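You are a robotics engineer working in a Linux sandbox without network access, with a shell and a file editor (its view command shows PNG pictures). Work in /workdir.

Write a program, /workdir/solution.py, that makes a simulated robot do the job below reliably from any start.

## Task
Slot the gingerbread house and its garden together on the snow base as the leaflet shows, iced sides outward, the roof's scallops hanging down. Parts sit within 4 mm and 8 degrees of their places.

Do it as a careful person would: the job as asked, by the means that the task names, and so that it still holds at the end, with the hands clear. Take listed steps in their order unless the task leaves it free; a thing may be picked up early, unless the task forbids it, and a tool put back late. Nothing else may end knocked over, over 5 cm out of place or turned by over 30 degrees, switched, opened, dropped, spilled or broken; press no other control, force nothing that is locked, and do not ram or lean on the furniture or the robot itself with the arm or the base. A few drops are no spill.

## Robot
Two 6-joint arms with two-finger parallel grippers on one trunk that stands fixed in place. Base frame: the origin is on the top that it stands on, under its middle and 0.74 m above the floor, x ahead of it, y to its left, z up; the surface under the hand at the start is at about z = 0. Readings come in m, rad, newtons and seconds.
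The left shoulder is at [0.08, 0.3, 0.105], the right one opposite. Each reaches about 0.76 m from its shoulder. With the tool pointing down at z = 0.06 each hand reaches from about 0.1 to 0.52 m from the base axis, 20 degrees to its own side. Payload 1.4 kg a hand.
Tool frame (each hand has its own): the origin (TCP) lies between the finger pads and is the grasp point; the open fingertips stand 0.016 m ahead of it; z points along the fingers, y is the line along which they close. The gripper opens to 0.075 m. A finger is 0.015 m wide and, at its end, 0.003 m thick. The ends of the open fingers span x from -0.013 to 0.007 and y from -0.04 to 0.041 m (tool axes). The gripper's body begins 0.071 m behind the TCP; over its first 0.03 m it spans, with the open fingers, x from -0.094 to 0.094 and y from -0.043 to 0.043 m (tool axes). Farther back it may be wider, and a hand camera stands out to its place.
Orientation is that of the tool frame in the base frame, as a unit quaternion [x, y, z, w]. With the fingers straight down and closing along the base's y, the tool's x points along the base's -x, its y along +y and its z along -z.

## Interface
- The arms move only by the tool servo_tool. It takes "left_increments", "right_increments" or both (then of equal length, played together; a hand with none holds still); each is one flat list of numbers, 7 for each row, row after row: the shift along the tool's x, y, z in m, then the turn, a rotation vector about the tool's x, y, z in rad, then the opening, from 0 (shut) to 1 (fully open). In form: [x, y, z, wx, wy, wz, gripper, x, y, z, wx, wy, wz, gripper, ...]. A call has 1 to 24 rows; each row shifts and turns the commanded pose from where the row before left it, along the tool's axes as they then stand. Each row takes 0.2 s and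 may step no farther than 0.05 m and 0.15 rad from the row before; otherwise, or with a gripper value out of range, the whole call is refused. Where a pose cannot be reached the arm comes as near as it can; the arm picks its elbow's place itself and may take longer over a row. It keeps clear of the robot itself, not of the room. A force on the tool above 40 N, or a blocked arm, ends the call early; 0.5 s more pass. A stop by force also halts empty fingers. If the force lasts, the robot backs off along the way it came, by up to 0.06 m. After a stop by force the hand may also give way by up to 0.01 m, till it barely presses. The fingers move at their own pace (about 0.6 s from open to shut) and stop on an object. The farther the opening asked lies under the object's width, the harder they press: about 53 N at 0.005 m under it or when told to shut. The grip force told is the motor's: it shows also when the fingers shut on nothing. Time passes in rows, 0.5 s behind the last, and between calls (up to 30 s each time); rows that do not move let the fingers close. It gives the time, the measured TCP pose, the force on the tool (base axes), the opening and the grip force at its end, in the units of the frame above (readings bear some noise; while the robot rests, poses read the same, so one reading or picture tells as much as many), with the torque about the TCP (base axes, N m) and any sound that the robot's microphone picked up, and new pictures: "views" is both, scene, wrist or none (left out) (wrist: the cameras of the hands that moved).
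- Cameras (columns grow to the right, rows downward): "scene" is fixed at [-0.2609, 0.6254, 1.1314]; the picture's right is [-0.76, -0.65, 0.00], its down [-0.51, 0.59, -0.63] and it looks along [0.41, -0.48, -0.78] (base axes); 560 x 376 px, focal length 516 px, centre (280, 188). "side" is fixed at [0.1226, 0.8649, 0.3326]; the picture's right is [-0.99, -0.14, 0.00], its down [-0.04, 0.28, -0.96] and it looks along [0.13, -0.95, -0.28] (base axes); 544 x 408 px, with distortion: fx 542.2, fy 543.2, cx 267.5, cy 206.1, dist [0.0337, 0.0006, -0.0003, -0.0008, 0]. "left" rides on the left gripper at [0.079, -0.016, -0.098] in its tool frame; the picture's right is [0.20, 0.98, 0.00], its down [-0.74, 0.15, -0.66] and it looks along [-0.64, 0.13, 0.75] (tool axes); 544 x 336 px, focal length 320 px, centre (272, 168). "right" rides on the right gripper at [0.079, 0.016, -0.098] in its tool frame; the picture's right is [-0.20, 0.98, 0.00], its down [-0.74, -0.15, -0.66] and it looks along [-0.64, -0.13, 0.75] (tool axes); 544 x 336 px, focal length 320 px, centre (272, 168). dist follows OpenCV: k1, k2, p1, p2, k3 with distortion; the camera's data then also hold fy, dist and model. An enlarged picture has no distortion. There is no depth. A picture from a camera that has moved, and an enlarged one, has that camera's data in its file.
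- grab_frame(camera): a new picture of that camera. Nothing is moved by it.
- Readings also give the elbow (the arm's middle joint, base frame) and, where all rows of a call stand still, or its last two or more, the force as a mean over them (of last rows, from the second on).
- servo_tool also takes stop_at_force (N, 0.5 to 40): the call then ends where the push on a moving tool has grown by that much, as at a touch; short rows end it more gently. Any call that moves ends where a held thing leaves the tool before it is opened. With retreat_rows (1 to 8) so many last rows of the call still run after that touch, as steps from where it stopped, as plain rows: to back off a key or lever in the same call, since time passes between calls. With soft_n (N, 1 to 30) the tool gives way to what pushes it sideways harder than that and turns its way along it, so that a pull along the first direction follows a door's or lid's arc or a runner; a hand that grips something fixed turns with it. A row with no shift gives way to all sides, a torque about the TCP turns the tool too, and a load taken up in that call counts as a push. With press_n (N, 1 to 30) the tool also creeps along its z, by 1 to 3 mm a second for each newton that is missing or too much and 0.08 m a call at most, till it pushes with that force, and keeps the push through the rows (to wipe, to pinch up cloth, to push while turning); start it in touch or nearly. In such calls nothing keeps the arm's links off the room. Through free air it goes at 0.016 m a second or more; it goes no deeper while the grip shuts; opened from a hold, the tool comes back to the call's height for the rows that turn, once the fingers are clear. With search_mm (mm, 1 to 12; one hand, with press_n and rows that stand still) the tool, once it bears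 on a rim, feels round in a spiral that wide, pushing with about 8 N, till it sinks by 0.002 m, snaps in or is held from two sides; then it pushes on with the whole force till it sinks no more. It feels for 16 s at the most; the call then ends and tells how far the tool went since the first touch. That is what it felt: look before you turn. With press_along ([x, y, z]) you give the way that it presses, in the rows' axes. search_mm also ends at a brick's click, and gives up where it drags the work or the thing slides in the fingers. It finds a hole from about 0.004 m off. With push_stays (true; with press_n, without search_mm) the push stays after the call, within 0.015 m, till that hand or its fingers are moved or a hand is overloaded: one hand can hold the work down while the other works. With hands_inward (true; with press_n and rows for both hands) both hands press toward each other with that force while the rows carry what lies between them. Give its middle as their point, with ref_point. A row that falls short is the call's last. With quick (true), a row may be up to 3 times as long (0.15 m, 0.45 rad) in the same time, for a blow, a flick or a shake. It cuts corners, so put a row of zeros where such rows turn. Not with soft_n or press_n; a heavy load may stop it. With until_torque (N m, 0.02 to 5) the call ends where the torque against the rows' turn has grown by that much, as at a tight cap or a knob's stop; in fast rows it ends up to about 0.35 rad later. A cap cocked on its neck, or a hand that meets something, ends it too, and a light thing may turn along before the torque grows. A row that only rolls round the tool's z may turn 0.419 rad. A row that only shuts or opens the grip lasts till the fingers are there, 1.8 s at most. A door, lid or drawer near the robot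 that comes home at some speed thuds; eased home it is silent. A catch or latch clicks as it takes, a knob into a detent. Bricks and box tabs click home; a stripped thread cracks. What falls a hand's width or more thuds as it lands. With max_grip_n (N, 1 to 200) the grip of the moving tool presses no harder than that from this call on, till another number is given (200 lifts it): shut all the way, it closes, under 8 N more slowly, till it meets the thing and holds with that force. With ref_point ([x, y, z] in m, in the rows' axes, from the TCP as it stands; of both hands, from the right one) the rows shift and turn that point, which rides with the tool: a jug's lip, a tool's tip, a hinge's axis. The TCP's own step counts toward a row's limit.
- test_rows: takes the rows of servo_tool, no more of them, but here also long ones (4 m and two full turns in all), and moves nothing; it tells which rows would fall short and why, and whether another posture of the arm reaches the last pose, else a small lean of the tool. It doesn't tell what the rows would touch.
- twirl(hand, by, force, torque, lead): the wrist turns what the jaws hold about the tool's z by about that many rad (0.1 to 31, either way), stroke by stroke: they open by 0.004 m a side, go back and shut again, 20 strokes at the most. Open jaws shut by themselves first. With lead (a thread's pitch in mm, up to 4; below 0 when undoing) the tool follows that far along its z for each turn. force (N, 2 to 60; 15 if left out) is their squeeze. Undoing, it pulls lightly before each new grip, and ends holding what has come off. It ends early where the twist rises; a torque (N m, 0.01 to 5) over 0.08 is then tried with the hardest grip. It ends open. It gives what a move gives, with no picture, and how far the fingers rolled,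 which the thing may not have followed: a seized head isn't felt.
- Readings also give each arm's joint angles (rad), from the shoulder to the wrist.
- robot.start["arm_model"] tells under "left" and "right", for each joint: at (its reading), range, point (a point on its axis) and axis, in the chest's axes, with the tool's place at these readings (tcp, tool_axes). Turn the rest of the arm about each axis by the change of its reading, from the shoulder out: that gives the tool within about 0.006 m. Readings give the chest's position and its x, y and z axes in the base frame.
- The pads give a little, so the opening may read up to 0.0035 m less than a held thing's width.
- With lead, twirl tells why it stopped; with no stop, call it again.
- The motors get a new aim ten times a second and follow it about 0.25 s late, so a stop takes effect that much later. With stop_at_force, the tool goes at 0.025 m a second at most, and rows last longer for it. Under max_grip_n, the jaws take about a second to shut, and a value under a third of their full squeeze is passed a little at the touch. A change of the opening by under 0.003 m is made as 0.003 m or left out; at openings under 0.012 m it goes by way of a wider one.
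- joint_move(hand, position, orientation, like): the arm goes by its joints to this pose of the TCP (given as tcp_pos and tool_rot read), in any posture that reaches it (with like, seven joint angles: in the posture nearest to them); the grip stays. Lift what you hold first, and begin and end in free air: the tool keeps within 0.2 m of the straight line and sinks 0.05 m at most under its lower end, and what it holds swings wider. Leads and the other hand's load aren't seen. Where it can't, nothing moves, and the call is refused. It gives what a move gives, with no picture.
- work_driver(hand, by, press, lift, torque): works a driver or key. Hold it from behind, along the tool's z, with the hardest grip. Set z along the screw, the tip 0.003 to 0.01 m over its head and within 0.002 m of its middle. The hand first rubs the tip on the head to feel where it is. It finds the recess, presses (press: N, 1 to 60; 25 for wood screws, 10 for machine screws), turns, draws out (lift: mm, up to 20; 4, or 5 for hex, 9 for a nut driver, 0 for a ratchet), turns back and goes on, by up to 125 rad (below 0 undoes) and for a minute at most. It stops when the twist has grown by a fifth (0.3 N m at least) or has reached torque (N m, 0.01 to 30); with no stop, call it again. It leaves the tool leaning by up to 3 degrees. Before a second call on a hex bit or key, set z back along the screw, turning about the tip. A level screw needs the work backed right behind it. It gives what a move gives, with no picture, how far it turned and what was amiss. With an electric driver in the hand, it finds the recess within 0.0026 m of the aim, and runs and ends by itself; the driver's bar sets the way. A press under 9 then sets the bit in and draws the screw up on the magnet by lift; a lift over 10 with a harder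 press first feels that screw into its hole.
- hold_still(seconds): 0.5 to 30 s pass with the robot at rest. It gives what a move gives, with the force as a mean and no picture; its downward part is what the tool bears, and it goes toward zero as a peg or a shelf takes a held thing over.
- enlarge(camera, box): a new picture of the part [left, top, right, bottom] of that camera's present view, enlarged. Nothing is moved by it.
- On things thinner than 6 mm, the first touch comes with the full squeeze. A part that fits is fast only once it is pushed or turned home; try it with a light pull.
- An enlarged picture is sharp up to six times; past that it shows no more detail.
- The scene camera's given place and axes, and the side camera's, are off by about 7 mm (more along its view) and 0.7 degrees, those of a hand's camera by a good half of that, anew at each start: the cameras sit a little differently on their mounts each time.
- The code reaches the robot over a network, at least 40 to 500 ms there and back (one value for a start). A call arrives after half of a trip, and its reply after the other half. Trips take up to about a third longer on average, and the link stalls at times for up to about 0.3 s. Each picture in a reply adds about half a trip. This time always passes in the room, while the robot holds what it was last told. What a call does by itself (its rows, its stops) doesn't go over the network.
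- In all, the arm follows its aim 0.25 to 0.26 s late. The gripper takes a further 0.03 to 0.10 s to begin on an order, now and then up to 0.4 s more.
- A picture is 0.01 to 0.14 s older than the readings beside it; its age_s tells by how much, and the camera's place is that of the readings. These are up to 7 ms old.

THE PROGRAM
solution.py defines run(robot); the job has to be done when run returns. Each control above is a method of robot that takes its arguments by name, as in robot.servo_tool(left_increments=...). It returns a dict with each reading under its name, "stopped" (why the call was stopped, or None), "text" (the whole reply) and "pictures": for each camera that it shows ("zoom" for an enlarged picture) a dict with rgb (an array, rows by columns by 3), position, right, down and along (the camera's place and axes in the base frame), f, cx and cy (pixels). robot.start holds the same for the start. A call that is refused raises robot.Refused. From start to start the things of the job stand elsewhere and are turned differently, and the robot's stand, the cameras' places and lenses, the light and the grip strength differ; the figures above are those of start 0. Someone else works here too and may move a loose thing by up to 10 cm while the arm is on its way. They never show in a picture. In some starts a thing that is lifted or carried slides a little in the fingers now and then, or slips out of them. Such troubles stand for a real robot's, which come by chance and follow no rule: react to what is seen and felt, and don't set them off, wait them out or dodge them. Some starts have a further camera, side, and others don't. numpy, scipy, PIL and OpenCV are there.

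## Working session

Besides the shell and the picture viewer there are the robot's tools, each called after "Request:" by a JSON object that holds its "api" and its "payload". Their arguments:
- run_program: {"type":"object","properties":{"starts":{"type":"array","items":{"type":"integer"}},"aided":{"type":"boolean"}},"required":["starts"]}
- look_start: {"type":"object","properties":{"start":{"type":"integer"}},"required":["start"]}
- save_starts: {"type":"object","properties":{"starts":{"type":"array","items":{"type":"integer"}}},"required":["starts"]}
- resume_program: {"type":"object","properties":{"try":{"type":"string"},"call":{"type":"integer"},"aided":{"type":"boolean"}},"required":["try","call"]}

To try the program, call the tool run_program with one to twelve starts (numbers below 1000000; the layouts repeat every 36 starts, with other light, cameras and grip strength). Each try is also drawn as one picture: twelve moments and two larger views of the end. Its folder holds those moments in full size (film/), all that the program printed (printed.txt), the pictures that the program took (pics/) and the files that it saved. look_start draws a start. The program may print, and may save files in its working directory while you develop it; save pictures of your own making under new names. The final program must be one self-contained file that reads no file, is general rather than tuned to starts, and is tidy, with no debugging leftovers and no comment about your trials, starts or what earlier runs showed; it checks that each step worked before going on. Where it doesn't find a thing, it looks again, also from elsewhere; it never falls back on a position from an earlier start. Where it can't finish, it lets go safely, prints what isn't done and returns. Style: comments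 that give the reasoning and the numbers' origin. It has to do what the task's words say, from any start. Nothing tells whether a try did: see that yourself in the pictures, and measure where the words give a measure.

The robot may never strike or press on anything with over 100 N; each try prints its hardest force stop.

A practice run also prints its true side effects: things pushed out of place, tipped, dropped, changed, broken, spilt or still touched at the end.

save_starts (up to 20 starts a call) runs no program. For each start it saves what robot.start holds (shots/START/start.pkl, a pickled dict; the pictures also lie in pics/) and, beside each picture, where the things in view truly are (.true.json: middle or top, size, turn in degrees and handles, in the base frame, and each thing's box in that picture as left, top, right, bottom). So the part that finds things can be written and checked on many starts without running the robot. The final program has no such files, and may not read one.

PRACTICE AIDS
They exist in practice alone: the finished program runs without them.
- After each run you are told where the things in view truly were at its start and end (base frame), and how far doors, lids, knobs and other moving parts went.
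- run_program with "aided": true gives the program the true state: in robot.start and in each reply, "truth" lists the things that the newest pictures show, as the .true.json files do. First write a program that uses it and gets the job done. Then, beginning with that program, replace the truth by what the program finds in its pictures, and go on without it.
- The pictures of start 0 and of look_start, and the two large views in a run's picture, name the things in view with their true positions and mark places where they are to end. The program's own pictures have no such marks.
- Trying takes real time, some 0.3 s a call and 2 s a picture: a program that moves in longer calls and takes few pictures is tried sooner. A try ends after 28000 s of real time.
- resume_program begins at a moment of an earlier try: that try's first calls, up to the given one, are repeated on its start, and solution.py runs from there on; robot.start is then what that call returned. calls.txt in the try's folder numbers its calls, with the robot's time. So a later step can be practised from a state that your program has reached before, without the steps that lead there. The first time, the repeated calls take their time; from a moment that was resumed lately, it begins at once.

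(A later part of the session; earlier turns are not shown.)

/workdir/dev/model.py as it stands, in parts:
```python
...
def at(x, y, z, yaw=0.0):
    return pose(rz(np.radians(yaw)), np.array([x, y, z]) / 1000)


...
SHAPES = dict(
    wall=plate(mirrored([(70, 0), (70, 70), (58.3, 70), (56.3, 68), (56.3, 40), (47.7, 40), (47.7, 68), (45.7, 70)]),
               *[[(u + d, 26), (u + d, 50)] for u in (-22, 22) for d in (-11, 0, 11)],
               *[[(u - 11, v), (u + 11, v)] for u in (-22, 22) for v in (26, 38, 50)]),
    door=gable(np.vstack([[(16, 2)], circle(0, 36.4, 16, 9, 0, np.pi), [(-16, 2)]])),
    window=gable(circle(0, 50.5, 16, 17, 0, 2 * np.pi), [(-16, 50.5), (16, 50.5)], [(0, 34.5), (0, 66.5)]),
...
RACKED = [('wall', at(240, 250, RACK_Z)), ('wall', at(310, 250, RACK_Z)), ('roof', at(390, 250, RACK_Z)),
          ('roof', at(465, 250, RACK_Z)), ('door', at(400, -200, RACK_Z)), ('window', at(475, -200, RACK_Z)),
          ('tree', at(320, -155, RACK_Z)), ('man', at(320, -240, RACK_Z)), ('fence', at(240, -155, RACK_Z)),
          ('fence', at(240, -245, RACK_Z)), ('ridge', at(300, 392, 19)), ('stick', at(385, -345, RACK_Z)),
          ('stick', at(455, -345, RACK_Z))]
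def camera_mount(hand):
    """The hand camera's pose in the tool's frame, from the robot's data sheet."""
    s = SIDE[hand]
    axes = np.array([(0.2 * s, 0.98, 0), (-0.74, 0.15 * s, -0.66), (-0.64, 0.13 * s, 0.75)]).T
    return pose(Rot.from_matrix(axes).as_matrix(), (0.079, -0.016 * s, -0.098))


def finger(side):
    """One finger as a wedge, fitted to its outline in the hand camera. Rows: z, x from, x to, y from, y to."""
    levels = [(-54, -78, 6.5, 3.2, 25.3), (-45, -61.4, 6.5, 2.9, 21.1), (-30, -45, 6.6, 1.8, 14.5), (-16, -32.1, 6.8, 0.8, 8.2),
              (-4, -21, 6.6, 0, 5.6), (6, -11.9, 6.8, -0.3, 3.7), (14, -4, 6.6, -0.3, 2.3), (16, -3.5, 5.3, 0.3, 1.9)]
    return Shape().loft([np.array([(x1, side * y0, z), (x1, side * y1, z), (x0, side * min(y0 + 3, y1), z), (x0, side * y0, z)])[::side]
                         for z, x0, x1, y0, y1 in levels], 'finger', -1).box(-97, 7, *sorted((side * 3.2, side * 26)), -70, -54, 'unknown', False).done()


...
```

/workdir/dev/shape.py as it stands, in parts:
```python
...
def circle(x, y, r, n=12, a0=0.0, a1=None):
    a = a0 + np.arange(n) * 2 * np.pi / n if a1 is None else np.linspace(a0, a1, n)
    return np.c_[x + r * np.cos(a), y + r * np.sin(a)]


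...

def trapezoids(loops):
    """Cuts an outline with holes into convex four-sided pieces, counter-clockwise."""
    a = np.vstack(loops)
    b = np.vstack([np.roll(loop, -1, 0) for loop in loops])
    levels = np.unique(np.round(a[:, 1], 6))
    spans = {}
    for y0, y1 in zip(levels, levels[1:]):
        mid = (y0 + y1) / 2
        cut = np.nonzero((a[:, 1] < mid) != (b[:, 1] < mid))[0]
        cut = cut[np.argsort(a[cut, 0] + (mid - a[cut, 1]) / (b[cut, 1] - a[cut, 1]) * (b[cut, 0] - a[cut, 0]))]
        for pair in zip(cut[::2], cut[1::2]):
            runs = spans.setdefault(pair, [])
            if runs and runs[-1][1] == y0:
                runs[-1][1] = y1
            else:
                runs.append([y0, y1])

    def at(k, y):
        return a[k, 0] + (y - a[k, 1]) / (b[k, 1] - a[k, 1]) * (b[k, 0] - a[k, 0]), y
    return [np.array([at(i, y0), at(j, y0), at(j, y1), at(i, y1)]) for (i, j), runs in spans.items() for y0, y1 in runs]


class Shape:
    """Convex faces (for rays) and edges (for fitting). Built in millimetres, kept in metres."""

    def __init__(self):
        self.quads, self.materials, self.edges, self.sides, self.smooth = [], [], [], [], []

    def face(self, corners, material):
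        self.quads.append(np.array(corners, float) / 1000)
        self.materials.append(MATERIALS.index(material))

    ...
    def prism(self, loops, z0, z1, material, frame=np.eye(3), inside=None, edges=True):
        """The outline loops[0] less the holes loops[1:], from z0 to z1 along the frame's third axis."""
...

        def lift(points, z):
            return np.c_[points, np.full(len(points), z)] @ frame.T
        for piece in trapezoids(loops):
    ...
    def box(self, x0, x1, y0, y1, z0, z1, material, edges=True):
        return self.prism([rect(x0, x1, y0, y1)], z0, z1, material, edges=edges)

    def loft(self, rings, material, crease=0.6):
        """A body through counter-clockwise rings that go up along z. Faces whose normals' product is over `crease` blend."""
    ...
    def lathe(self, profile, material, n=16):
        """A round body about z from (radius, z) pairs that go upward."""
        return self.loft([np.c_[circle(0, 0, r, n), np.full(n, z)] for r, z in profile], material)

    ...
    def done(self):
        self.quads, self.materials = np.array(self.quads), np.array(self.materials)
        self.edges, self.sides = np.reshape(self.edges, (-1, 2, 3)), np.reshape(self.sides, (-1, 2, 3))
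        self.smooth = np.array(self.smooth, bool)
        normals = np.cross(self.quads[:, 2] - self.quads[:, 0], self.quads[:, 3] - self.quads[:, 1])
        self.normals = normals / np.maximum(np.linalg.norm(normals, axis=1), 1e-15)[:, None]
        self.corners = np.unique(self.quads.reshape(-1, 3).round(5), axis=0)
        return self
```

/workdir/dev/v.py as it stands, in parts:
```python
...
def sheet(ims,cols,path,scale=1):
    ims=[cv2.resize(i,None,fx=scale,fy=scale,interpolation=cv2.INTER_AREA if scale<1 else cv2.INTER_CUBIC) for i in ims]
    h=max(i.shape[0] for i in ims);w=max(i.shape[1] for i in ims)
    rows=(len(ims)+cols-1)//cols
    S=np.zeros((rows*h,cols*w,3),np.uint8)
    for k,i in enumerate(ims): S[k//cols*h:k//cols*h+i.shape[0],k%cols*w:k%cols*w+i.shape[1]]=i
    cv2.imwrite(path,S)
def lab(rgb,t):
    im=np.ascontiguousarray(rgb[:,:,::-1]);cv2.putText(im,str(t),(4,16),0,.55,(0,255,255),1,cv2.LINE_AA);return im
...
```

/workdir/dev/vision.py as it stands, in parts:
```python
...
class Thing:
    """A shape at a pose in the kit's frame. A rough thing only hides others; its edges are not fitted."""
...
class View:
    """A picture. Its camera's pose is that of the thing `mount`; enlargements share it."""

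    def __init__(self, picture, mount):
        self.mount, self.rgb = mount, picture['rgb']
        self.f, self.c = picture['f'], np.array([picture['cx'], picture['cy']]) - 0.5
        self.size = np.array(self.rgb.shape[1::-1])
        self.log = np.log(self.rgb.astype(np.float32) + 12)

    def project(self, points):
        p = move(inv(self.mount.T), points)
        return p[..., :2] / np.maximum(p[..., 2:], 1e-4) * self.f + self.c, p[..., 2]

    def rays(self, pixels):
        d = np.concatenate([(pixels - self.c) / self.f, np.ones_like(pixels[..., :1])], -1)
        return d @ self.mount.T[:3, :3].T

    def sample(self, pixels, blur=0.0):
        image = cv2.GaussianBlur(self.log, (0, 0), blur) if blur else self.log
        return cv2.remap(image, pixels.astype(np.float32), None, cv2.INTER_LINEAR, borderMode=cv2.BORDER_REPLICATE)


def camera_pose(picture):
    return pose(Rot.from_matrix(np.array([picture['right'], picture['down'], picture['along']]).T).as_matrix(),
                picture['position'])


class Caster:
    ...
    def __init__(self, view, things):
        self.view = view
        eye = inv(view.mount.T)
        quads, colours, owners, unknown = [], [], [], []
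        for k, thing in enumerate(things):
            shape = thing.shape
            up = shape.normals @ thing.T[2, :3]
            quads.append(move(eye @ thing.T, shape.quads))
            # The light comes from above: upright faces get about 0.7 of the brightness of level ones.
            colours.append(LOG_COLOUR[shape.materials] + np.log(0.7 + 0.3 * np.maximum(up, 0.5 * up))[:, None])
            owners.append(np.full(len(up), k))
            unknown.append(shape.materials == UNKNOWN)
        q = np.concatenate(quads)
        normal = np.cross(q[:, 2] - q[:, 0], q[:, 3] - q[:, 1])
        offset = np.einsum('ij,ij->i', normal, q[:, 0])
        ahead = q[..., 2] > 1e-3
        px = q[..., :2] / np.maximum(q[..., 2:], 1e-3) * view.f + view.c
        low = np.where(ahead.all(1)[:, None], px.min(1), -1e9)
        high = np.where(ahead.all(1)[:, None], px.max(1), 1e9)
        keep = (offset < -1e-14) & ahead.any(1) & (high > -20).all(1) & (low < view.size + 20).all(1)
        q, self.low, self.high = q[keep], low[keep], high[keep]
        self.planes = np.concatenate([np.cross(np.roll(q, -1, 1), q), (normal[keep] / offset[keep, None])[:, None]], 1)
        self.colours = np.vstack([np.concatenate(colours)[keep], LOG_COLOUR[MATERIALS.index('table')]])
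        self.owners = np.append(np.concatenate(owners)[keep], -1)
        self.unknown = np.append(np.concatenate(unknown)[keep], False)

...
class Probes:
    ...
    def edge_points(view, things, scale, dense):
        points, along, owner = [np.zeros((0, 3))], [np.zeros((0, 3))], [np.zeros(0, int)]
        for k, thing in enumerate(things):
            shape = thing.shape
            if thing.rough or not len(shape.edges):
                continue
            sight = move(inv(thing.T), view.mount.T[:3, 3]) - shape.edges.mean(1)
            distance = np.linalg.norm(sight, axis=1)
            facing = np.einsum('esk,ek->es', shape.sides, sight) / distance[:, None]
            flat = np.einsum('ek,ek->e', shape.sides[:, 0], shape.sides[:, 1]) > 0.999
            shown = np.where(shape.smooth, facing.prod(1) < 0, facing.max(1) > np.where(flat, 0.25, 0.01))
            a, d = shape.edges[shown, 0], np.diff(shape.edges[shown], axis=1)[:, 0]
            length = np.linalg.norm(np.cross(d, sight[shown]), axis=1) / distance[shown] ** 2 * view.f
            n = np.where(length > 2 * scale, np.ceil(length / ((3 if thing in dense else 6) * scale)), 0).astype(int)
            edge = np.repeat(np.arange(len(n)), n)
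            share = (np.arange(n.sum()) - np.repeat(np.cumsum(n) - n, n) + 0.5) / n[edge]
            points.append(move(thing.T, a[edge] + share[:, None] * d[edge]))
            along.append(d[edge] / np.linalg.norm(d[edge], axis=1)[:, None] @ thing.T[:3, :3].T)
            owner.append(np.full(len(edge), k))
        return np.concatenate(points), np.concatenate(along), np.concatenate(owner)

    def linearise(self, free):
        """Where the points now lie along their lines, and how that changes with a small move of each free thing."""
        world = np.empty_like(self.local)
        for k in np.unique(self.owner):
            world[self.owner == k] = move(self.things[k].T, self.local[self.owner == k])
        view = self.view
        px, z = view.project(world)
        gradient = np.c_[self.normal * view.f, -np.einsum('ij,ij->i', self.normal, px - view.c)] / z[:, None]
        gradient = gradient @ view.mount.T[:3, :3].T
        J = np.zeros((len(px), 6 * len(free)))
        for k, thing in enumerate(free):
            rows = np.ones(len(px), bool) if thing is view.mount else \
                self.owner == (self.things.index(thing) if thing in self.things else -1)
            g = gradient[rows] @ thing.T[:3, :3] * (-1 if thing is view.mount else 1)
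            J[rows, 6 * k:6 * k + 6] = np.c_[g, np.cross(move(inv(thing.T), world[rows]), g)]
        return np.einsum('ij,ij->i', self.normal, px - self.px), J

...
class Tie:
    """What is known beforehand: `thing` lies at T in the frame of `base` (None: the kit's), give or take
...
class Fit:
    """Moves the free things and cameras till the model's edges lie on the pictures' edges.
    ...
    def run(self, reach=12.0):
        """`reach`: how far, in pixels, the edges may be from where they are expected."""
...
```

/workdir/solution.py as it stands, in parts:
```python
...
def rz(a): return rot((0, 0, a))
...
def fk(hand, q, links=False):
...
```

View /tmp/a.png

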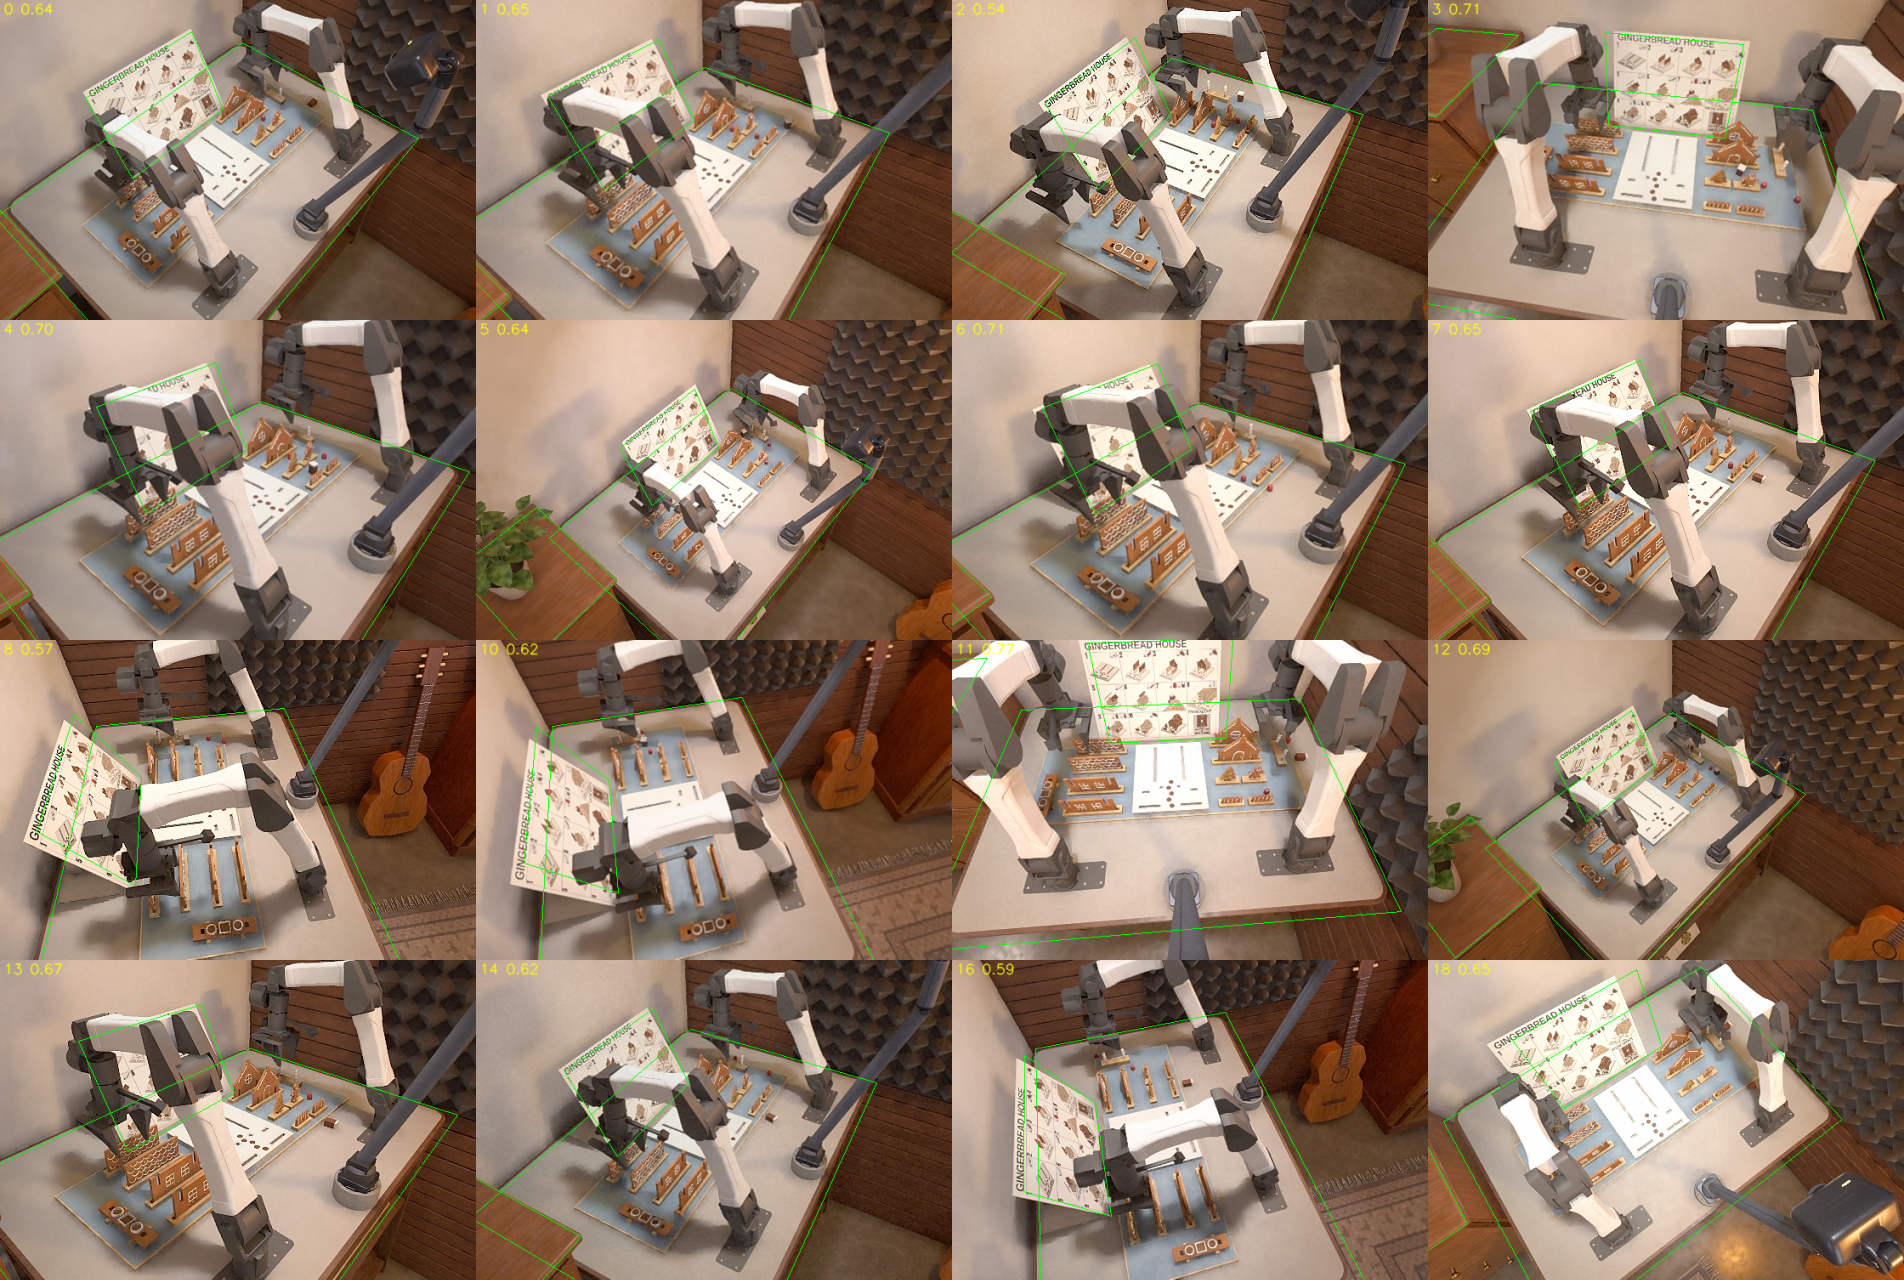

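```bash
cd /workdir
grep -h -i -E "reach|stop|commanded" runs/*/printed.txt | cut -c1-700 | sort | uniq | head -12; python3 - <<'E'
import pickle
st=pickle.load(open('shots/11/start.pkl','rb'));print(st['text'][:1500])
E
```

```text
STOP stopped in row 5 (left hand): the arm was blocked (forearm on something outside); the commanded pose is now the measured one
dict_keys(['stopped', 'text', 't', 'left_tcp_pos', 'left_tool_rot', 'left_wrist_force', 'left_wrist_torque', 'left_opening', 'left_finger_force', 'left_joint angles', 'left_elbow', 'right_tcp_pos', 'right_tool_rot', 'right_wrist_force', 'right_wrist_torque', 'right_opening', 'right_finger_force', 'right_joint angles', 'right_elbow', 'chest position', 'chest axes', 'truth', 'pictures', 'arm_model'])
right hand out of reach, approached as far as the arm can: row 1 (row 1: joint 4 at its end (1 is at the shoulder); short by 0.005 m and 0.0 rad)
stopped in row 5 (left hand): the arm was blocked (forearm on something outside); the commanded pose is now the measured one
stops so far: 1
unreachable 5 6 [-0.2182 -0.5866  1.3804  1.5426  1.4656 -0.1118]
unreachable 6 6 [-0.     -0.6004  1.3066  1.5627  1.5708  0.    ]
t: 0.0
left_tcp_pos: [0.3972, 0.2943, 0.1179]
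left_tool_rot: [-0.002, 1.0, -0.005, 0.0]
left_wrist_force: [0.1, -0.2, 1.1]
left_wrist_torque: [0.0, -0.01, 0.01]
left_opening: 0.075
left_finger_force: 0.1
left_joint angles: [0.01, 0.428, 0.0, 1.332, 1.382, 1.56, 0.014]
left_elbow: [0.189, 0.2991, 0.3451]
right_tcp_pos: [0.3983, -0.2942, 0.1251]
right_tool_rot: [0.003, 1.0, 0.005, -0.004]
right_wrist_force: [-0.4, 0.4, -0.1]
right_wrist_torque: [0.03, -0.03, 0.01]
right_opening: 0.075
right_finger_force: 0.0
right_joint angles: [0.01, 0.442, 0.0, 1.285, 1.424, 1.56, 0.016]
right_elbow: [0.193, -0.2988, 0.344]
chest position: [-0.0001, -0.0, 0.105]
chest axes: [[1.0, 0.0, 0.0], [0.0, 1.0, 0.0], [0.0, 0.0, 1.0]]
head pan, tilt: [-0.077, 1.047]
```

```bash
cd /workdir/dev; cp kin.py kin1.py; cat > kin.py <<'E'
import cv2
import numpy as np
from scipy.spatial.transform import Rotation as Rot
#--
# ---------------------------------------------------------------------------------------------------------------
# Poses (4 x 4 matrices, also in stacks) and the arm's kinematics. The link lengths are those of arm_model.
# ---------------------------------------------------------------------------------------------------------------
SIDE = {'left': 1, 'right': -1}
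DOWN = np.diag([-1.0, 1.0, -1.0, 1.0])  # the tool pointing down and closing along y
LOW = np.array([-2.583, -1.536, 0.035, -1.536, 0.035, -2.059])
HIGH = np.array([3.019, 2.059, 3.054, 1.536, 3.107, 2.059])
UPPER_ARM, FOREARM, WRIST, HAND = 0.264, np.array([0.245, 0, 0.06]), 0.074, np.array([-0.044, 0, -0.1663])


def shift(x, y=None, z=None):
    p = np.asarray(x if y is None else (x, y, z), float)
    T = np.tile(np.eye(4), p.shape[:-1] + (1, 1))
    T[..., :3, 3] = p
    return T


def turn(axis, angle):
    """A turn about x (0), y (1) or z (2)."""
    T = np.tile(np.eye(4), np.shape(angle) + (1, 1))
    i, j = (axis + 1) % 3, (axis + 2) % 3
    T[..., i, i] = T[..., j, j] = np.cos(angle)
    T[..., j, i] = np.sin(angle)
    T[..., i, j] = -T[..., j, i]
    return T


def pose(R, p=(0, 0, 0)):
    T = shift(p)
    T[:3, :3] = R
    return T


def inv(T):
    out = np.array(T)
    out[..., :3, :3] = np.swapaxes(T[..., :3, :3], -1, -2)
    out[..., :3, 3:] = -out[..., :3, :3] @ T[..., :3, 3:]
    return out


def move(T, points):
    moved = np.asarray(points, float) @ np.swapaxes(T[..., :3, :3], -1, -2)
    return moved + (T[..., :3, 3] if np.ndim(points) == 1 else T[..., None, :3, 3])


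def screw(v):
    """The pose for a shift v[:3] and a rotation vector v[3:]."""
    return pose(cv2.Rodrigues(np.array(v[3:], float))[0], v[:3])


def twist(T):
    return np.concatenate([T[:3, 3], Rot.from_matrix(T[:3, :3]).as_rotvec()])


def adjoint(T):
    R = T[:3, :3]
    return np.block([[R, np.cross(T[:3, 3], R.T).T], [np.zeros((3, 3)), R]])


def about(point, T):
    """The turn T, made about a point."""
    return shift(point) @ T @ shift(-np.asarray(point))


def between(A, B, count):
    """Poses after A up to B, on a straight line and turning evenly."""
    step = twist(inv(A) @ B)
    return np.array([A @ screw(step * k / count) for k in range(1, count + 1)])


def links(hand, q):
    """The frames of the six joints and of the tool, in the robot's frame."""
    s, q = SIDE[hand], np.moveaxis(np.asarray(q, float), -1, 0)
    frames = [shift(0.06, 0.3 * s, 0.105) @ turn(2, -s * q[0])]
    for step in (shift(0.02, 0, 0) @ turn(1, q[1]), shift(0, 0, UPPER_ARM) @ turn(1, q[2] - np.pi / 2),
                 shift(FOREARM) @ turn(1, q[3] - np.pi / 2), shift(0, 0, -WRIST) @ turn(0, s * (q[4] - np.pi / 2)),
                 turn(2, s * q[5]), shift(HAND) @ DOWN):
        frames.append(frames[-1] @ step)
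    return np.stack(frames, -3)


def joint_axes(hand, frames):
    s = SIDE[hand]
    return frames[range(6), :3, (2, 1, 1, 1, 0, 2)] * np.array([-s, 1, 1, 1, s, s])[:, None]


def inverse_kinematics(hand, T):
    """Joint angles for tool poses in the robot's frame, with the elbow up; nan where the arm is too short."""
    s, R = SIDE[hand], (T @ DOWN)[..., :3, :3]
    wrist = T[..., :3, 3] - R @ HAND - (0.06, 0.3 * s, 0.105)
    azimuth = np.arctan2(wrist[..., 1], wrist[..., 0])
    M = turn(2, -azimuth)[..., :3, :3] @ R
    pitch, roll = np.arctan2(M[..., 0, 2], M[..., 2, 2]), np.arctan2(M[..., 1, 0], M[..., 1, 1])
    out = np.hypot(wrist[..., 0], wrist[..., 1]) - 0.02 + WRIST * np.sin(pitch)
    up = wrist[..., 2] + WRIST * np.cos(pitch)
    reach = np.hypot(out, up)
    cosine = (reach ** 2 + UPPER_ARM ** 2 - FOREARM @ FOREARM) / (2 * reach * UPPER_ARM)
    q2 = np.arctan2(out, up) - np.arccos(np.where(np.abs(cosine) <= 1, cosine, np.nan))
    q3 = np.arctan2(FOREARM[2], FOREARM[0]) + np.pi / 2 - q2 - np.arctan2(up - UPPER_ARM * np.cos(q2), out - UPPER_ARM * np.sin(q2))
    return np.stack([-s * azimuth, q2, q3, pitch + np.pi - q2 - q3,
                     np.pi / 2 - s * np.arcsin(np.clip(M[..., 1, 2], -1, 1)), s * roll], -1)


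def slack(q):
    """How far the joints are from their nearest stop. A nearly straight elbow counts as one, as it is weak."""
    room = np.minimum((np.minimum(q - LOW, HIGH - q)).min(-1), q[..., 2] - 0.55)
    return np.nan_to_num(room, nan=-1.0)
E
python3 - <<'E'
import kin,kin1,numpy as np
rng=np.random.default_rng(0)
for h in kin.SIDE:
    q=np.array([0,.2,1.4,.8,1.5,0])+rng.uniform(-.5,.5,(5,6));L=kin.links(h,q)
    print(np.abs(L[:,6]-[kin1.fk(h,x) for x in q]).max(),np.abs(kin.inverse_kinematics(h,L[:,6])-q).max(),np.abs(L[0]-kin1.fk(h,q[0],True)).max((1,2)))
    print(kin.move(L[:,6],np.zeros((7,3))).shape,kin.move(L[0,6],[0,0,0]).shape,kin.move(L[:,6],[0,0,0]).shape)
E
```

```text
1.1102230246251565e-16 6.661338147750939e-16 [0. 0. 0. 0. 0. 0. 0.]
(5, 7, 3) (3,) (5, 3)
2.220446049250313e-16 4.440892098500626e-16 [2.77555756e-17 2.77555756e-17 2.77555756e-17 2.77555756e-17
 2.77555756e-17 0.00000000e+00 0.00000000e+00]
(5, 7, 3) (3,) (5, 3)
```

```bash
cd /workdir/dev; python3 - <<'E'
s=open('shape.py').read()
s=s.replace("self.quads, self.materials, self.edges, self.sides, self.smooth = [], [], [], [], []","self.quads, self.materials, self.edges, self.sides, self.smooth, self.solids = [], [], [], [], [], []")
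s=s.replace('"""Convex faces (for rays) and edges (for fitting). Built in millimetres, kept in metres."""','"""Convex faces (for rays), edges (for fitting) and solids (for distances). Built in mm, kept in m."""')
s=s.replace("""
        def lift(points, z):""","""        self.solids.append((loops[0] / 1000, z0 / 1000, z1 / 1000, frame))

        def lift(points, z):""")
s=s.replace("""        return self.loft([np.c_[circle""","""        self.solids.append((circle(0, 0, max(r for r, z in profile) / 1000, 12), 0, profile[-1][1] / 1000, np.eye(3)))
        return self.loft([np.c_[circle""")
s=s.replace("""        self.corners = np.unique(self.quads.reshape(-1, 3).round(5), axis=0)
        return self
""","""        self.corners = np.unique(self.quads.reshape(-1, 3).round(5), axis=0)
        self.low, self.high = self.corners.min(0), self.corners.max(0)
        self.middle = (self.low + self.high) / 2
        return self

    def distance(self, points, within):
        \"\"\"How far the points lie outside the solids; exact up to `within`, which may differ from point to point.\"\"\"
        result = np.full(len(points), np.inf)
        for loop, z0, z1, frame in self.solids:
            p = points @ frame
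            near = (np.maximum(np.r_[loop.min(0), z0] - p, p - np.r_[loop.max(0), z1]).max(1) < within).nonzero()[0]
            flat = np.maximum(outside(loop, p[near, :2]), 0)
            result[near] = np.minimum(result[near], np.hypot(flat, np.maximum(np.maximum(z0 - p[near, 2], p[near, 2] - z1), 0)))
        return result
""")
s=s.replace('''def trapezoids(''','''def outside(loop, points):
    """The distance of points from an outline; below zero inside it."""
    side = np.roll(loop, -1, 0) - loop
    x, y = points[:, :1] - loop[:, 0], points[:, 1:] - loop[:, 1]
    share = np.clip((x * side[:, 0] + y * side[:, 1]) / (side ** 2).sum(1), 0, 1)
    crossings = ((y < 0) != (y < side[:, 1])) & ((x * side[:, 1] < y * side[:, 0]) == (side[:, 1] > 0))
    return np.hypot(x - share * side[:, 0], y - share * side[:, 1]).min(1) * (1 - 2 * (crossings.sum(1) % 2))


def trapezoids(''')
open('shape.py','w').write(s)
s=open('model.py').read()
s=s.replace("return pose(rz(np.radians(yaw)), np.array([x, y, z]) / 1000)","return shift(np.array([x, y, z]) / 1000) @ turn(2, np.radians(yaw))")
open('model.py','w').write(s)
s=open('vision.py').read()
s=s.replace('''    """A picture. Its camera's pose is that of the thing `mount`; enlargements share it."""

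    def __init__(self, picture, mount):
        self.mount, self.rgb = mount, picture['rgb']''','''    """A picture. Its camera sits at `eye` on the thing `mount`."""

    def __init__(self, picture, mount, eye=np.eye(4)):
        self.mount, self.eye, self.rgb = mount, eye, picture['rgb']''')
s=s.replace('''    def project(self, points):
        p = move(inv(self.mount.T), points)''','''    @property
    def T(self):
        return self.mount.T @ self.eye

    def project(self, points):
        p = move(inv(self.T), points)''')
s=s.replace("return d @ self.mount.T[:3, :3].T","return d @ self.T[:3, :3].T").replace("eye = inv(view.mount.T)","eye = inv(view.T)").replace("view.mount.T[:3, 3]","view.T[:3, 3]").replace("gradient @ view.mount.T[:3, :3].T","gradient @ view.T[:3, :3].T")
s=s.replace("""        if thing.rough or not len(shape.edges):""","""        if thing.rough or not len(shape.edges):""")
open('vision.py','w').write(s)
E
cat > arm.py <<'E'
from model import *
#--
# ---------------------------------------------------------------------------------------------------------------
# The robot's body, as balls (x, y, z, radius in mm) that were sized from its outline in pictures.
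# ---------------------------------------------------------------------------------------------------------------
LINK_BALLS = np.array([(0, 0, 0, -60, 55), (0, 10, 0, 0, 55)] + [(1, 0, 0, z, 45) for z in (50, 105, 160, 215)]
                      + [(2, 0, 0, 0, 58), (2, 45, 0, 50, 52)] + [(2, x, 0, 60, 42) for x in (100, 150, 200)]
                      + [(3, 0, 0, 0, 48), (3, 35, 0, -30, 45), (3, 62, 0, -74, 42), (4, 0, 0, 0, 44)])


def gripper_balls(hand, opening):
    """The gripper in the tool's frame. The fingers are points on their skin, no farther apart than a part is thick."""
    balls = [(x, y, -83, 25) for x in (-78, -45, -12) for y in (-23, 0, 23)] + [(-44, 0, -135, 36), (-82, 0, -106, 19)]
    balls += [(88, -18 * SIDE[hand], -109, 26)] + [(x, -0.2 * x * SIDE[hand], x / 5 - 130, 14) for x in (0, 20, 40, 60)]
    for z in (16, 11, 5, -2, -10, -19, -29, -40, -52, -64):
        x0, x1, y0, y1 = (np.interp(z, FINGER[:, 0], FINGER[:, k]) for k in range(1, 5))
        for x in np.linspace(x0, x1, int((x1 - x0) / 13) + 2):
            for y in (y0, np.interp(x, (x0, x1), (0.6 * y1, y1))):
                balls += [(x, side * (y + opening * 500), z, 0) for side in (1, -1)]
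    return np.array(balls, float) / 1000


def gripper_shape(opening, margin=0.0):
    """What the gripper hides in a picture."""
    shape = Shape().box(-97, 10, -43, 43, -100, -70, 'unknown').box(-75, -13, -31, 31, -165, -100, 'unknown')
    for side, finger_shape in FINGERS.items():
        for quad in finger_shape.quads:
            shape.face(quad * 1000 + (0, side * opening * 500, 0), 'unknown')
    return shape.done()


LINK_SHAPES = {1: Shape().box(-35, 35, -38, 38, -40, 290, 'unknown').done(),
               2: Shape().box(-40, 250, -35, 35, 0, 95, 'unknown').done(),
               3: Shape().box(-38, 90, -38, 38, -105, 38, 'unknown').done(),
               6: Shape().box(82, 108, -30, 30, -130, -104, 'unknown').box(-15, 85, -18, 18, -135, -115, 'unknown').done()}


class Stopped(Exception):
    """A move or a step did not go as planned."""


class Arm:
    """Moves one arm by its joints and knows where its tool truly is.

    The readings miss the true pose by several degrees. Offsets of the joints, their flex under the arm's weight, their
    play, and offsets of the base and the tool explain that to about 0.4 mm; every picture refines these numbers."""

    # A joint comes to rest this far (rad) short of its command, give or take 0.003.
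    FRICTION = np.array([8, 15, 17, 14, 10, 10.5]) / 1000
    PLAY = 0.003
    # Rows: joint offset (rad), flex (rad per N m), play (rad), base and tool (m, rad).
    GUESS = np.array([[0] * 6, [0, 0.7, 0, 6, 15, 0], [-3, -0.6, -0.4, -0.6, -1, -0.7], [0] * 6, [0] * 6]) / 1000
    DOUBT = np.array([[20, 25, 25, 50, 50, 35], [0, 1, 1, 5, 12, 0], [1, 0.5, 0.5, 0.5, 0.8, 0.8],
                      [12, 12, 5, 15, 15, 15], [1, 1, 1, 6, 6, 6]]) / 1000
    SCATTER = np.diag([0.0004] * 3 + [0.0016] * 3) ** 2
    # Link, mass (kg) and its place: rough figures, since flex is learnt per N m of them.
    MASSES = ((1, 1.3, (0, 0, 0.132)), (2, 1.0, (0.12, 0, 0.05)), (3, 0.85, (0, 0, -0.06)), (5, 0.75, (-0.005, 0, -0.07)))

    def __init__(self, robot, hand):
        self.robot, self.hand, self.stand = robot, hand, np.eye(4)
        self.errors, self.covariance = self.GUESS.copy(), np.diag(self.DOUBT.ravel() ** 2)
        self.eye = camera_mount(hand)
        self.heading, self.play = np.zeros(6), np.zeros(6)
        self.grip, self.held, self.q = 1.0, None, None
        self.read(robot.start)
        self.command = self.measured
        self.body = Thing(hand, gripper_shape(self.opening), self.tool(), rough=True)

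    def read(self, reply):
        """The joint angles are told in steps of 0.1 degrees; the places of tool and elbow (0.1 mm) refine them."""
        hand = self.hand
        q = np.delete(reply[hand + '_joint angles'], 2)
        self.measured = pose(Rot.from_quat(reply[hand + '_tool_rot']).as_matrix(), reply[hand + '_tcp_pos'])
        frames = links(hand, q)
        axes, origins = joint_axes(hand, frames), frames[:, :3, 3]
        J = np.vstack([np.cross(axes, origins[6] - origins[:6]).T * 8, axes.T,
                       np.cross(axes, origins[2] - origins[:6]).T * (8, 8, 0, 0, 0, 0), np.eye(6)])
        miss = np.r_[(self.measured[:3, 3] - origins[6]) * 8, twist(self.measured @ inv(frames[6]))[3:],
                     (reply[hand + '_elbow'] - origins[2]) * 8, np.zeros(6)]
        q = q + np.linalg.lstsq(J, miss, rcond=None)[0]
        if self.q is not None:
            self.play = np.clip(self.play + (q - self.q) / self.PLAY, -1, 1)
        self.q, self.opening, self.force = q, reply[hand + '_opening'], np.array(reply[hand + '_wrist_force'])

    def weight_torques(self, q):
        frames = links(self.hand, q)
        axes, torques = joint_axes(self.hand, frames), np.zeros(6)
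        for link, mass, place in self.MASSES:
            lever = move(frames[link], place) - frames[:link + 1, :3, 3]
            torques[:link + 1] += 9.81 * mass * (axes[:link + 1, 1] * lever[:, 0] - axes[:link + 1, 0] * lever[:, 1])
        return torques

    def frames(self, q):
        """The true frames of joints and tool in the kit's frame, good enough for planning."""
        offset, flex, play, base, tool = self.errors
        frames = self.stand @ screw(base) @ links(self.hand, q + offset + flex * self.weight_torques(self.q))
        frames[..., 6, :, :] = frames[..., 6, :, :] @ screw(tool)
        return frames

    def tool(self, errors=None):
        """The tool's true pose now."""
        offset, flex, play, base, tool = self.errors if errors is None else errors
        true = self.q + offset + flex * self.weight_torques(self.q) + play * self.play
        return self.stand @ screw(base) @ links(self.hand, true)[6] @ screw(tool)

    def joints(self, T):
        """The readings at which the tool is truly at T, leaving the play aside."""
        offset, flex, play, base, tool = self.errors
        q = inverse_kinematics(self.hand, inv(self.stand @ screw(base)) @ T @ inv(screw(tool))) - offset
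        return q - flex * self.weight_torques(q if q.ndim == 1 and np.isfinite(q).all() else self.q)

    def doubt(self):
        """The covariance of the tool's pose, and how that pose depends on the errors."""
        back = inv(self.tool())
        H = np.array([twist(back @ self.tool(self.errors + step.reshape(5, 6))) for step in np.eye(30) * 1e-5]).T / 1e-5
        return H @ self.covariance @ H.T + self.SCATTER, H

    def learn(self, T, covariance):
        """Takes in the tool's pose as a fit found it, which began from tool() and doubt()."""
        before, H = self.doubt()
        gain = self.covariance @ H.T @ np.linalg.inv(before)
        self.errors = self.errors + (gain @ twist(inv(self.tool()) @ T)).reshape(5, 6)
        self.covariance = self.covariance - gain @ (before - covariance) @ gain.T

    def balls(self, q, opening):
        """Middles and radii of the balls that make up the arm at these joint angles."""
        frames, gripper = self.frames(q), gripper_balls(self.hand, opening)
        frame = frames[..., LINK_BALLS[:, 0], :, :]
        arm = (frame[..., :3, :3] @ LINK_BALLS[:, 1:4, None])[..., 0] / 1000 + frame[..., :3, 3]
        return np.concatenate([arm, move(frames[..., 6, :, :], gripper[:, :3])], -2), np.r_[LINK_BALLS[:, 4] / 1000, gripper[:, 3]]

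    def send(self, commands, **options):
        """Plays commanded joint angles, one a row. The robot rounds increments to 4 places, so that is done here too."""
        rows = []
        for q in commands:
            target = links(self.hand, np.clip(q, LOW + 0.01, HIGH - 0.01))[6]
            step = twist(inv(self.command) @ target)
            for T in between(self.command, target, int(max(np.linalg.norm(step[:3]) / 0.048, np.linalg.norm(step[3:]) / 0.145)) + 1):
                row = twist(inv(self.command) @ T).round(4)
                self.command = self.command @ screw(row)
                rows.append([*map(float, row), float(self.grip)])
        for k in range(0, len(rows), 24):
            reply = self.robot.servo_tool(**{self.hand + '_increments': sum(rows[k:k + 24], [])}, **options)
            self.read(reply)
            if reply['stopped'] or 'out of reach' in reply['text']:
                self.command = self.measured
                raise Stopped(reply['stopped'] or 'out of reach')
        return reply

    def follow(self, path, **options):
        """Leads the joints along a path, each command ahead of its joint by the friction."""
        commands, last = [], self.q
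        for q in path:
            self.heading = np.where(np.abs(q - last) > 0.0003, np.sign(q - last), self.heading)
            self.play = np.clip(self.play + (q - last) / self.PLAY, -1, 1)
            commands.append(q + self.FRICTION * self.heading)
            last = q
        self.q = last
        return self.send(commands, **options)

    def slide(self, T, step=0.004, **options):
        """Moves the tool on a straight line, by about `step` a row."""
        way = twist(inv(self.tool()) @ T)
        count = int(max(np.linalg.norm(way[:3]), 0.15 * np.linalg.norm(way[3:])) / step) + 1
        return self.trace(between(self.tool(), T, count), **options)

    def trace(self, poses, **options):
        path = np.array([self.joints(T) for T in poses])
        if slack(path).min() < 0:
            raise Stopped('out of reach')
        way = np.diff(np.vstack([self.q + self.errors[2] * self.play, path]), axis=0)
        play, steps = self.play, []
        for q, step in zip(path, way):
            play = np.where(np.abs(step) > 0.0015, np.sign(step), play)
            steps.append(q - self.errors[2] * play)
        return self.follow(steps, **options)

    def settle(self, T, point, within=0.001, tries=6):
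        """Nudges the joints till `point` (in the tool's frame) and the tool's axes are where T puts them.
        A joint that is right is left slack; one that sticks gets a little more each time."""
        extra = np.zeros(6)
        for k in range(tries + 1):
            miss = twist(inv(self.tool() @ shift(point)) @ T @ shift(point))
            error = self.joints(T) - self.q - self.errors[2] * self.play
            if k == tries or (np.linalg.norm(miss[:3]) < within and np.linalg.norm(miss[3:]) < 8 * within):
                return miss
            way = np.sign(error) * (np.abs(error) > 0.0012)
            before = self.q
            self.send([self.q + (error - self.errors[2] * (way - self.play) + way * (self.FRICTION - 0.001 + extra)) * np.abs(way)])
            extra = np.where((way * (self.q - before) < 0.6 * np.abs(error)) & (way != 0), extra + 0.002, 0)

    def relax(self, **options):
        return self.send([self.q], **options)

    def open_to(self, width, **options):
        self.grip = min(1.0, width / 0.075)
        return self.send([self.q] * 3, **options)
E
python3 - <<'E'
s=open('model.py').read()
a=s.index('def finger(side)')
s=s[:a]+'''# A finger is a wedge, fitted to its outline in the hand camera. Rows: z, x from, x to, y from, y to (tool's frame).
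FINGER = np.array([(-54, -78, 6.5, 3.2, 25.3), (-45, -61.4, 6.5, 2.9, 21.1), (-30, -45, 6.6, 1.8, 14.5), (-16, -32.1, 6.8, 0.8, 8.2),
                   (-4, -21, 6.6, 0, 5.6), (6, -11.9, 6.8, -0.3, 3.7), (14, -4, 6.6, -0.3, 2.3), (16, -3.5, 5.3, 0.3, 1.9)])


def finger(side):
    rings = [np.array([(x1, y0, z), (x1, y1, z), (x0, min(y0 + 3, y1), z), (x0, y0, z)])[::side] * (1, side, 1)
             for z, x0, x1, y0, y1 in FINGER]
    return Shape().loft(rings, 'finger', -1).box(-97, 7, *sorted((side * 3.2, side * 26)), -70, -54, 'unknown', False).done()


FINGERS = {side: finger(side) for side in (1, -1)}

# What the arms must keep off: table, back wall, right wall, its foam panel, the cabinet, and the room that the leaflet
# may take (it leans back by 23 degrees or more and stands up to 50 mm to either side).
ROOM = (Shape().box(-200, 900, -700, 900, -100, 0, 'table').box(725, 900, -700, 900, 0, 900, 'table')
        .box(-200, 900, -700, -545, 0, 900, 'table').box(290, 900, 580, 900, 0, 205, 'table')
        .prism([[(515, 0), (760, 0), (760, 290), (638, 290)]], -310, 240, 'paper', np.array([[1, 0, 0], [0, 0, -1], [0, 1, 0]])).done())
# The camera pole, in the robot's frame.
POLE = (Shape().box(-45, 45, -45, 45, 0, 70, 'unknown')
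        .prism([[(-25, 0), (25, 0), (-55, 600), (-105, 600)]], -25, 25, 'unknown', np.array([[1, 0, 0], [0, 0, -1], [0, 1, 0]])).done())
'''
open('model.py','w').write(s)
E
cat > t.py <<'E'
from arm import *
from v import *
class R: pass
ims=[]
for s,c in((4,'side'),(0,'side'),(7,'scene'),(10,'scene')):
    r=R();r.start=pickle.load(open(f'../shots/{s}/start.pkl','rb'))
    p=r.start['pictures'][c];T=camera_pose(p);cam=Thing('c',None,T.copy());v=View(p,cam)
    kit=[Thing('base',SHAPES['base']),Thing('board',SHAPES['board'])]+[Thing(n,SHAPES[n],T) for n,T in RACKED]
    Fit([(v,kit)],[cam],[Tie(cam,None,T,[.007,.007,.012,.012,.012,.012])]).run(14)
    im=cv2.resize(lab(((v.rgb/255.)**.6*255).astype(np.uint8),s),None,fx=1.6,fy=1.6)
    for h in SIDE:
        a=Arm(r,h);P,rad=a.balls(a.q,.075);px,z=v.project(P)
        for p,k in zip(px,rad/z*v.f): cv2.circle(im,tuple(np.rint(p*1.6).astype(int)),max(1,int(k*1.6)),(0,255,0),1)
    px=v.project(POLE.corners)[0]
    for p in px: cv2.circle(im,tuple(np.rint(p*1.6).astype(int)),3,(0,0,255),-1)
    ims.append(im)
print(len(rad))
sheet(ims,2,'/tmp/a.png')
E
python3 t.py
```

```text
219
```

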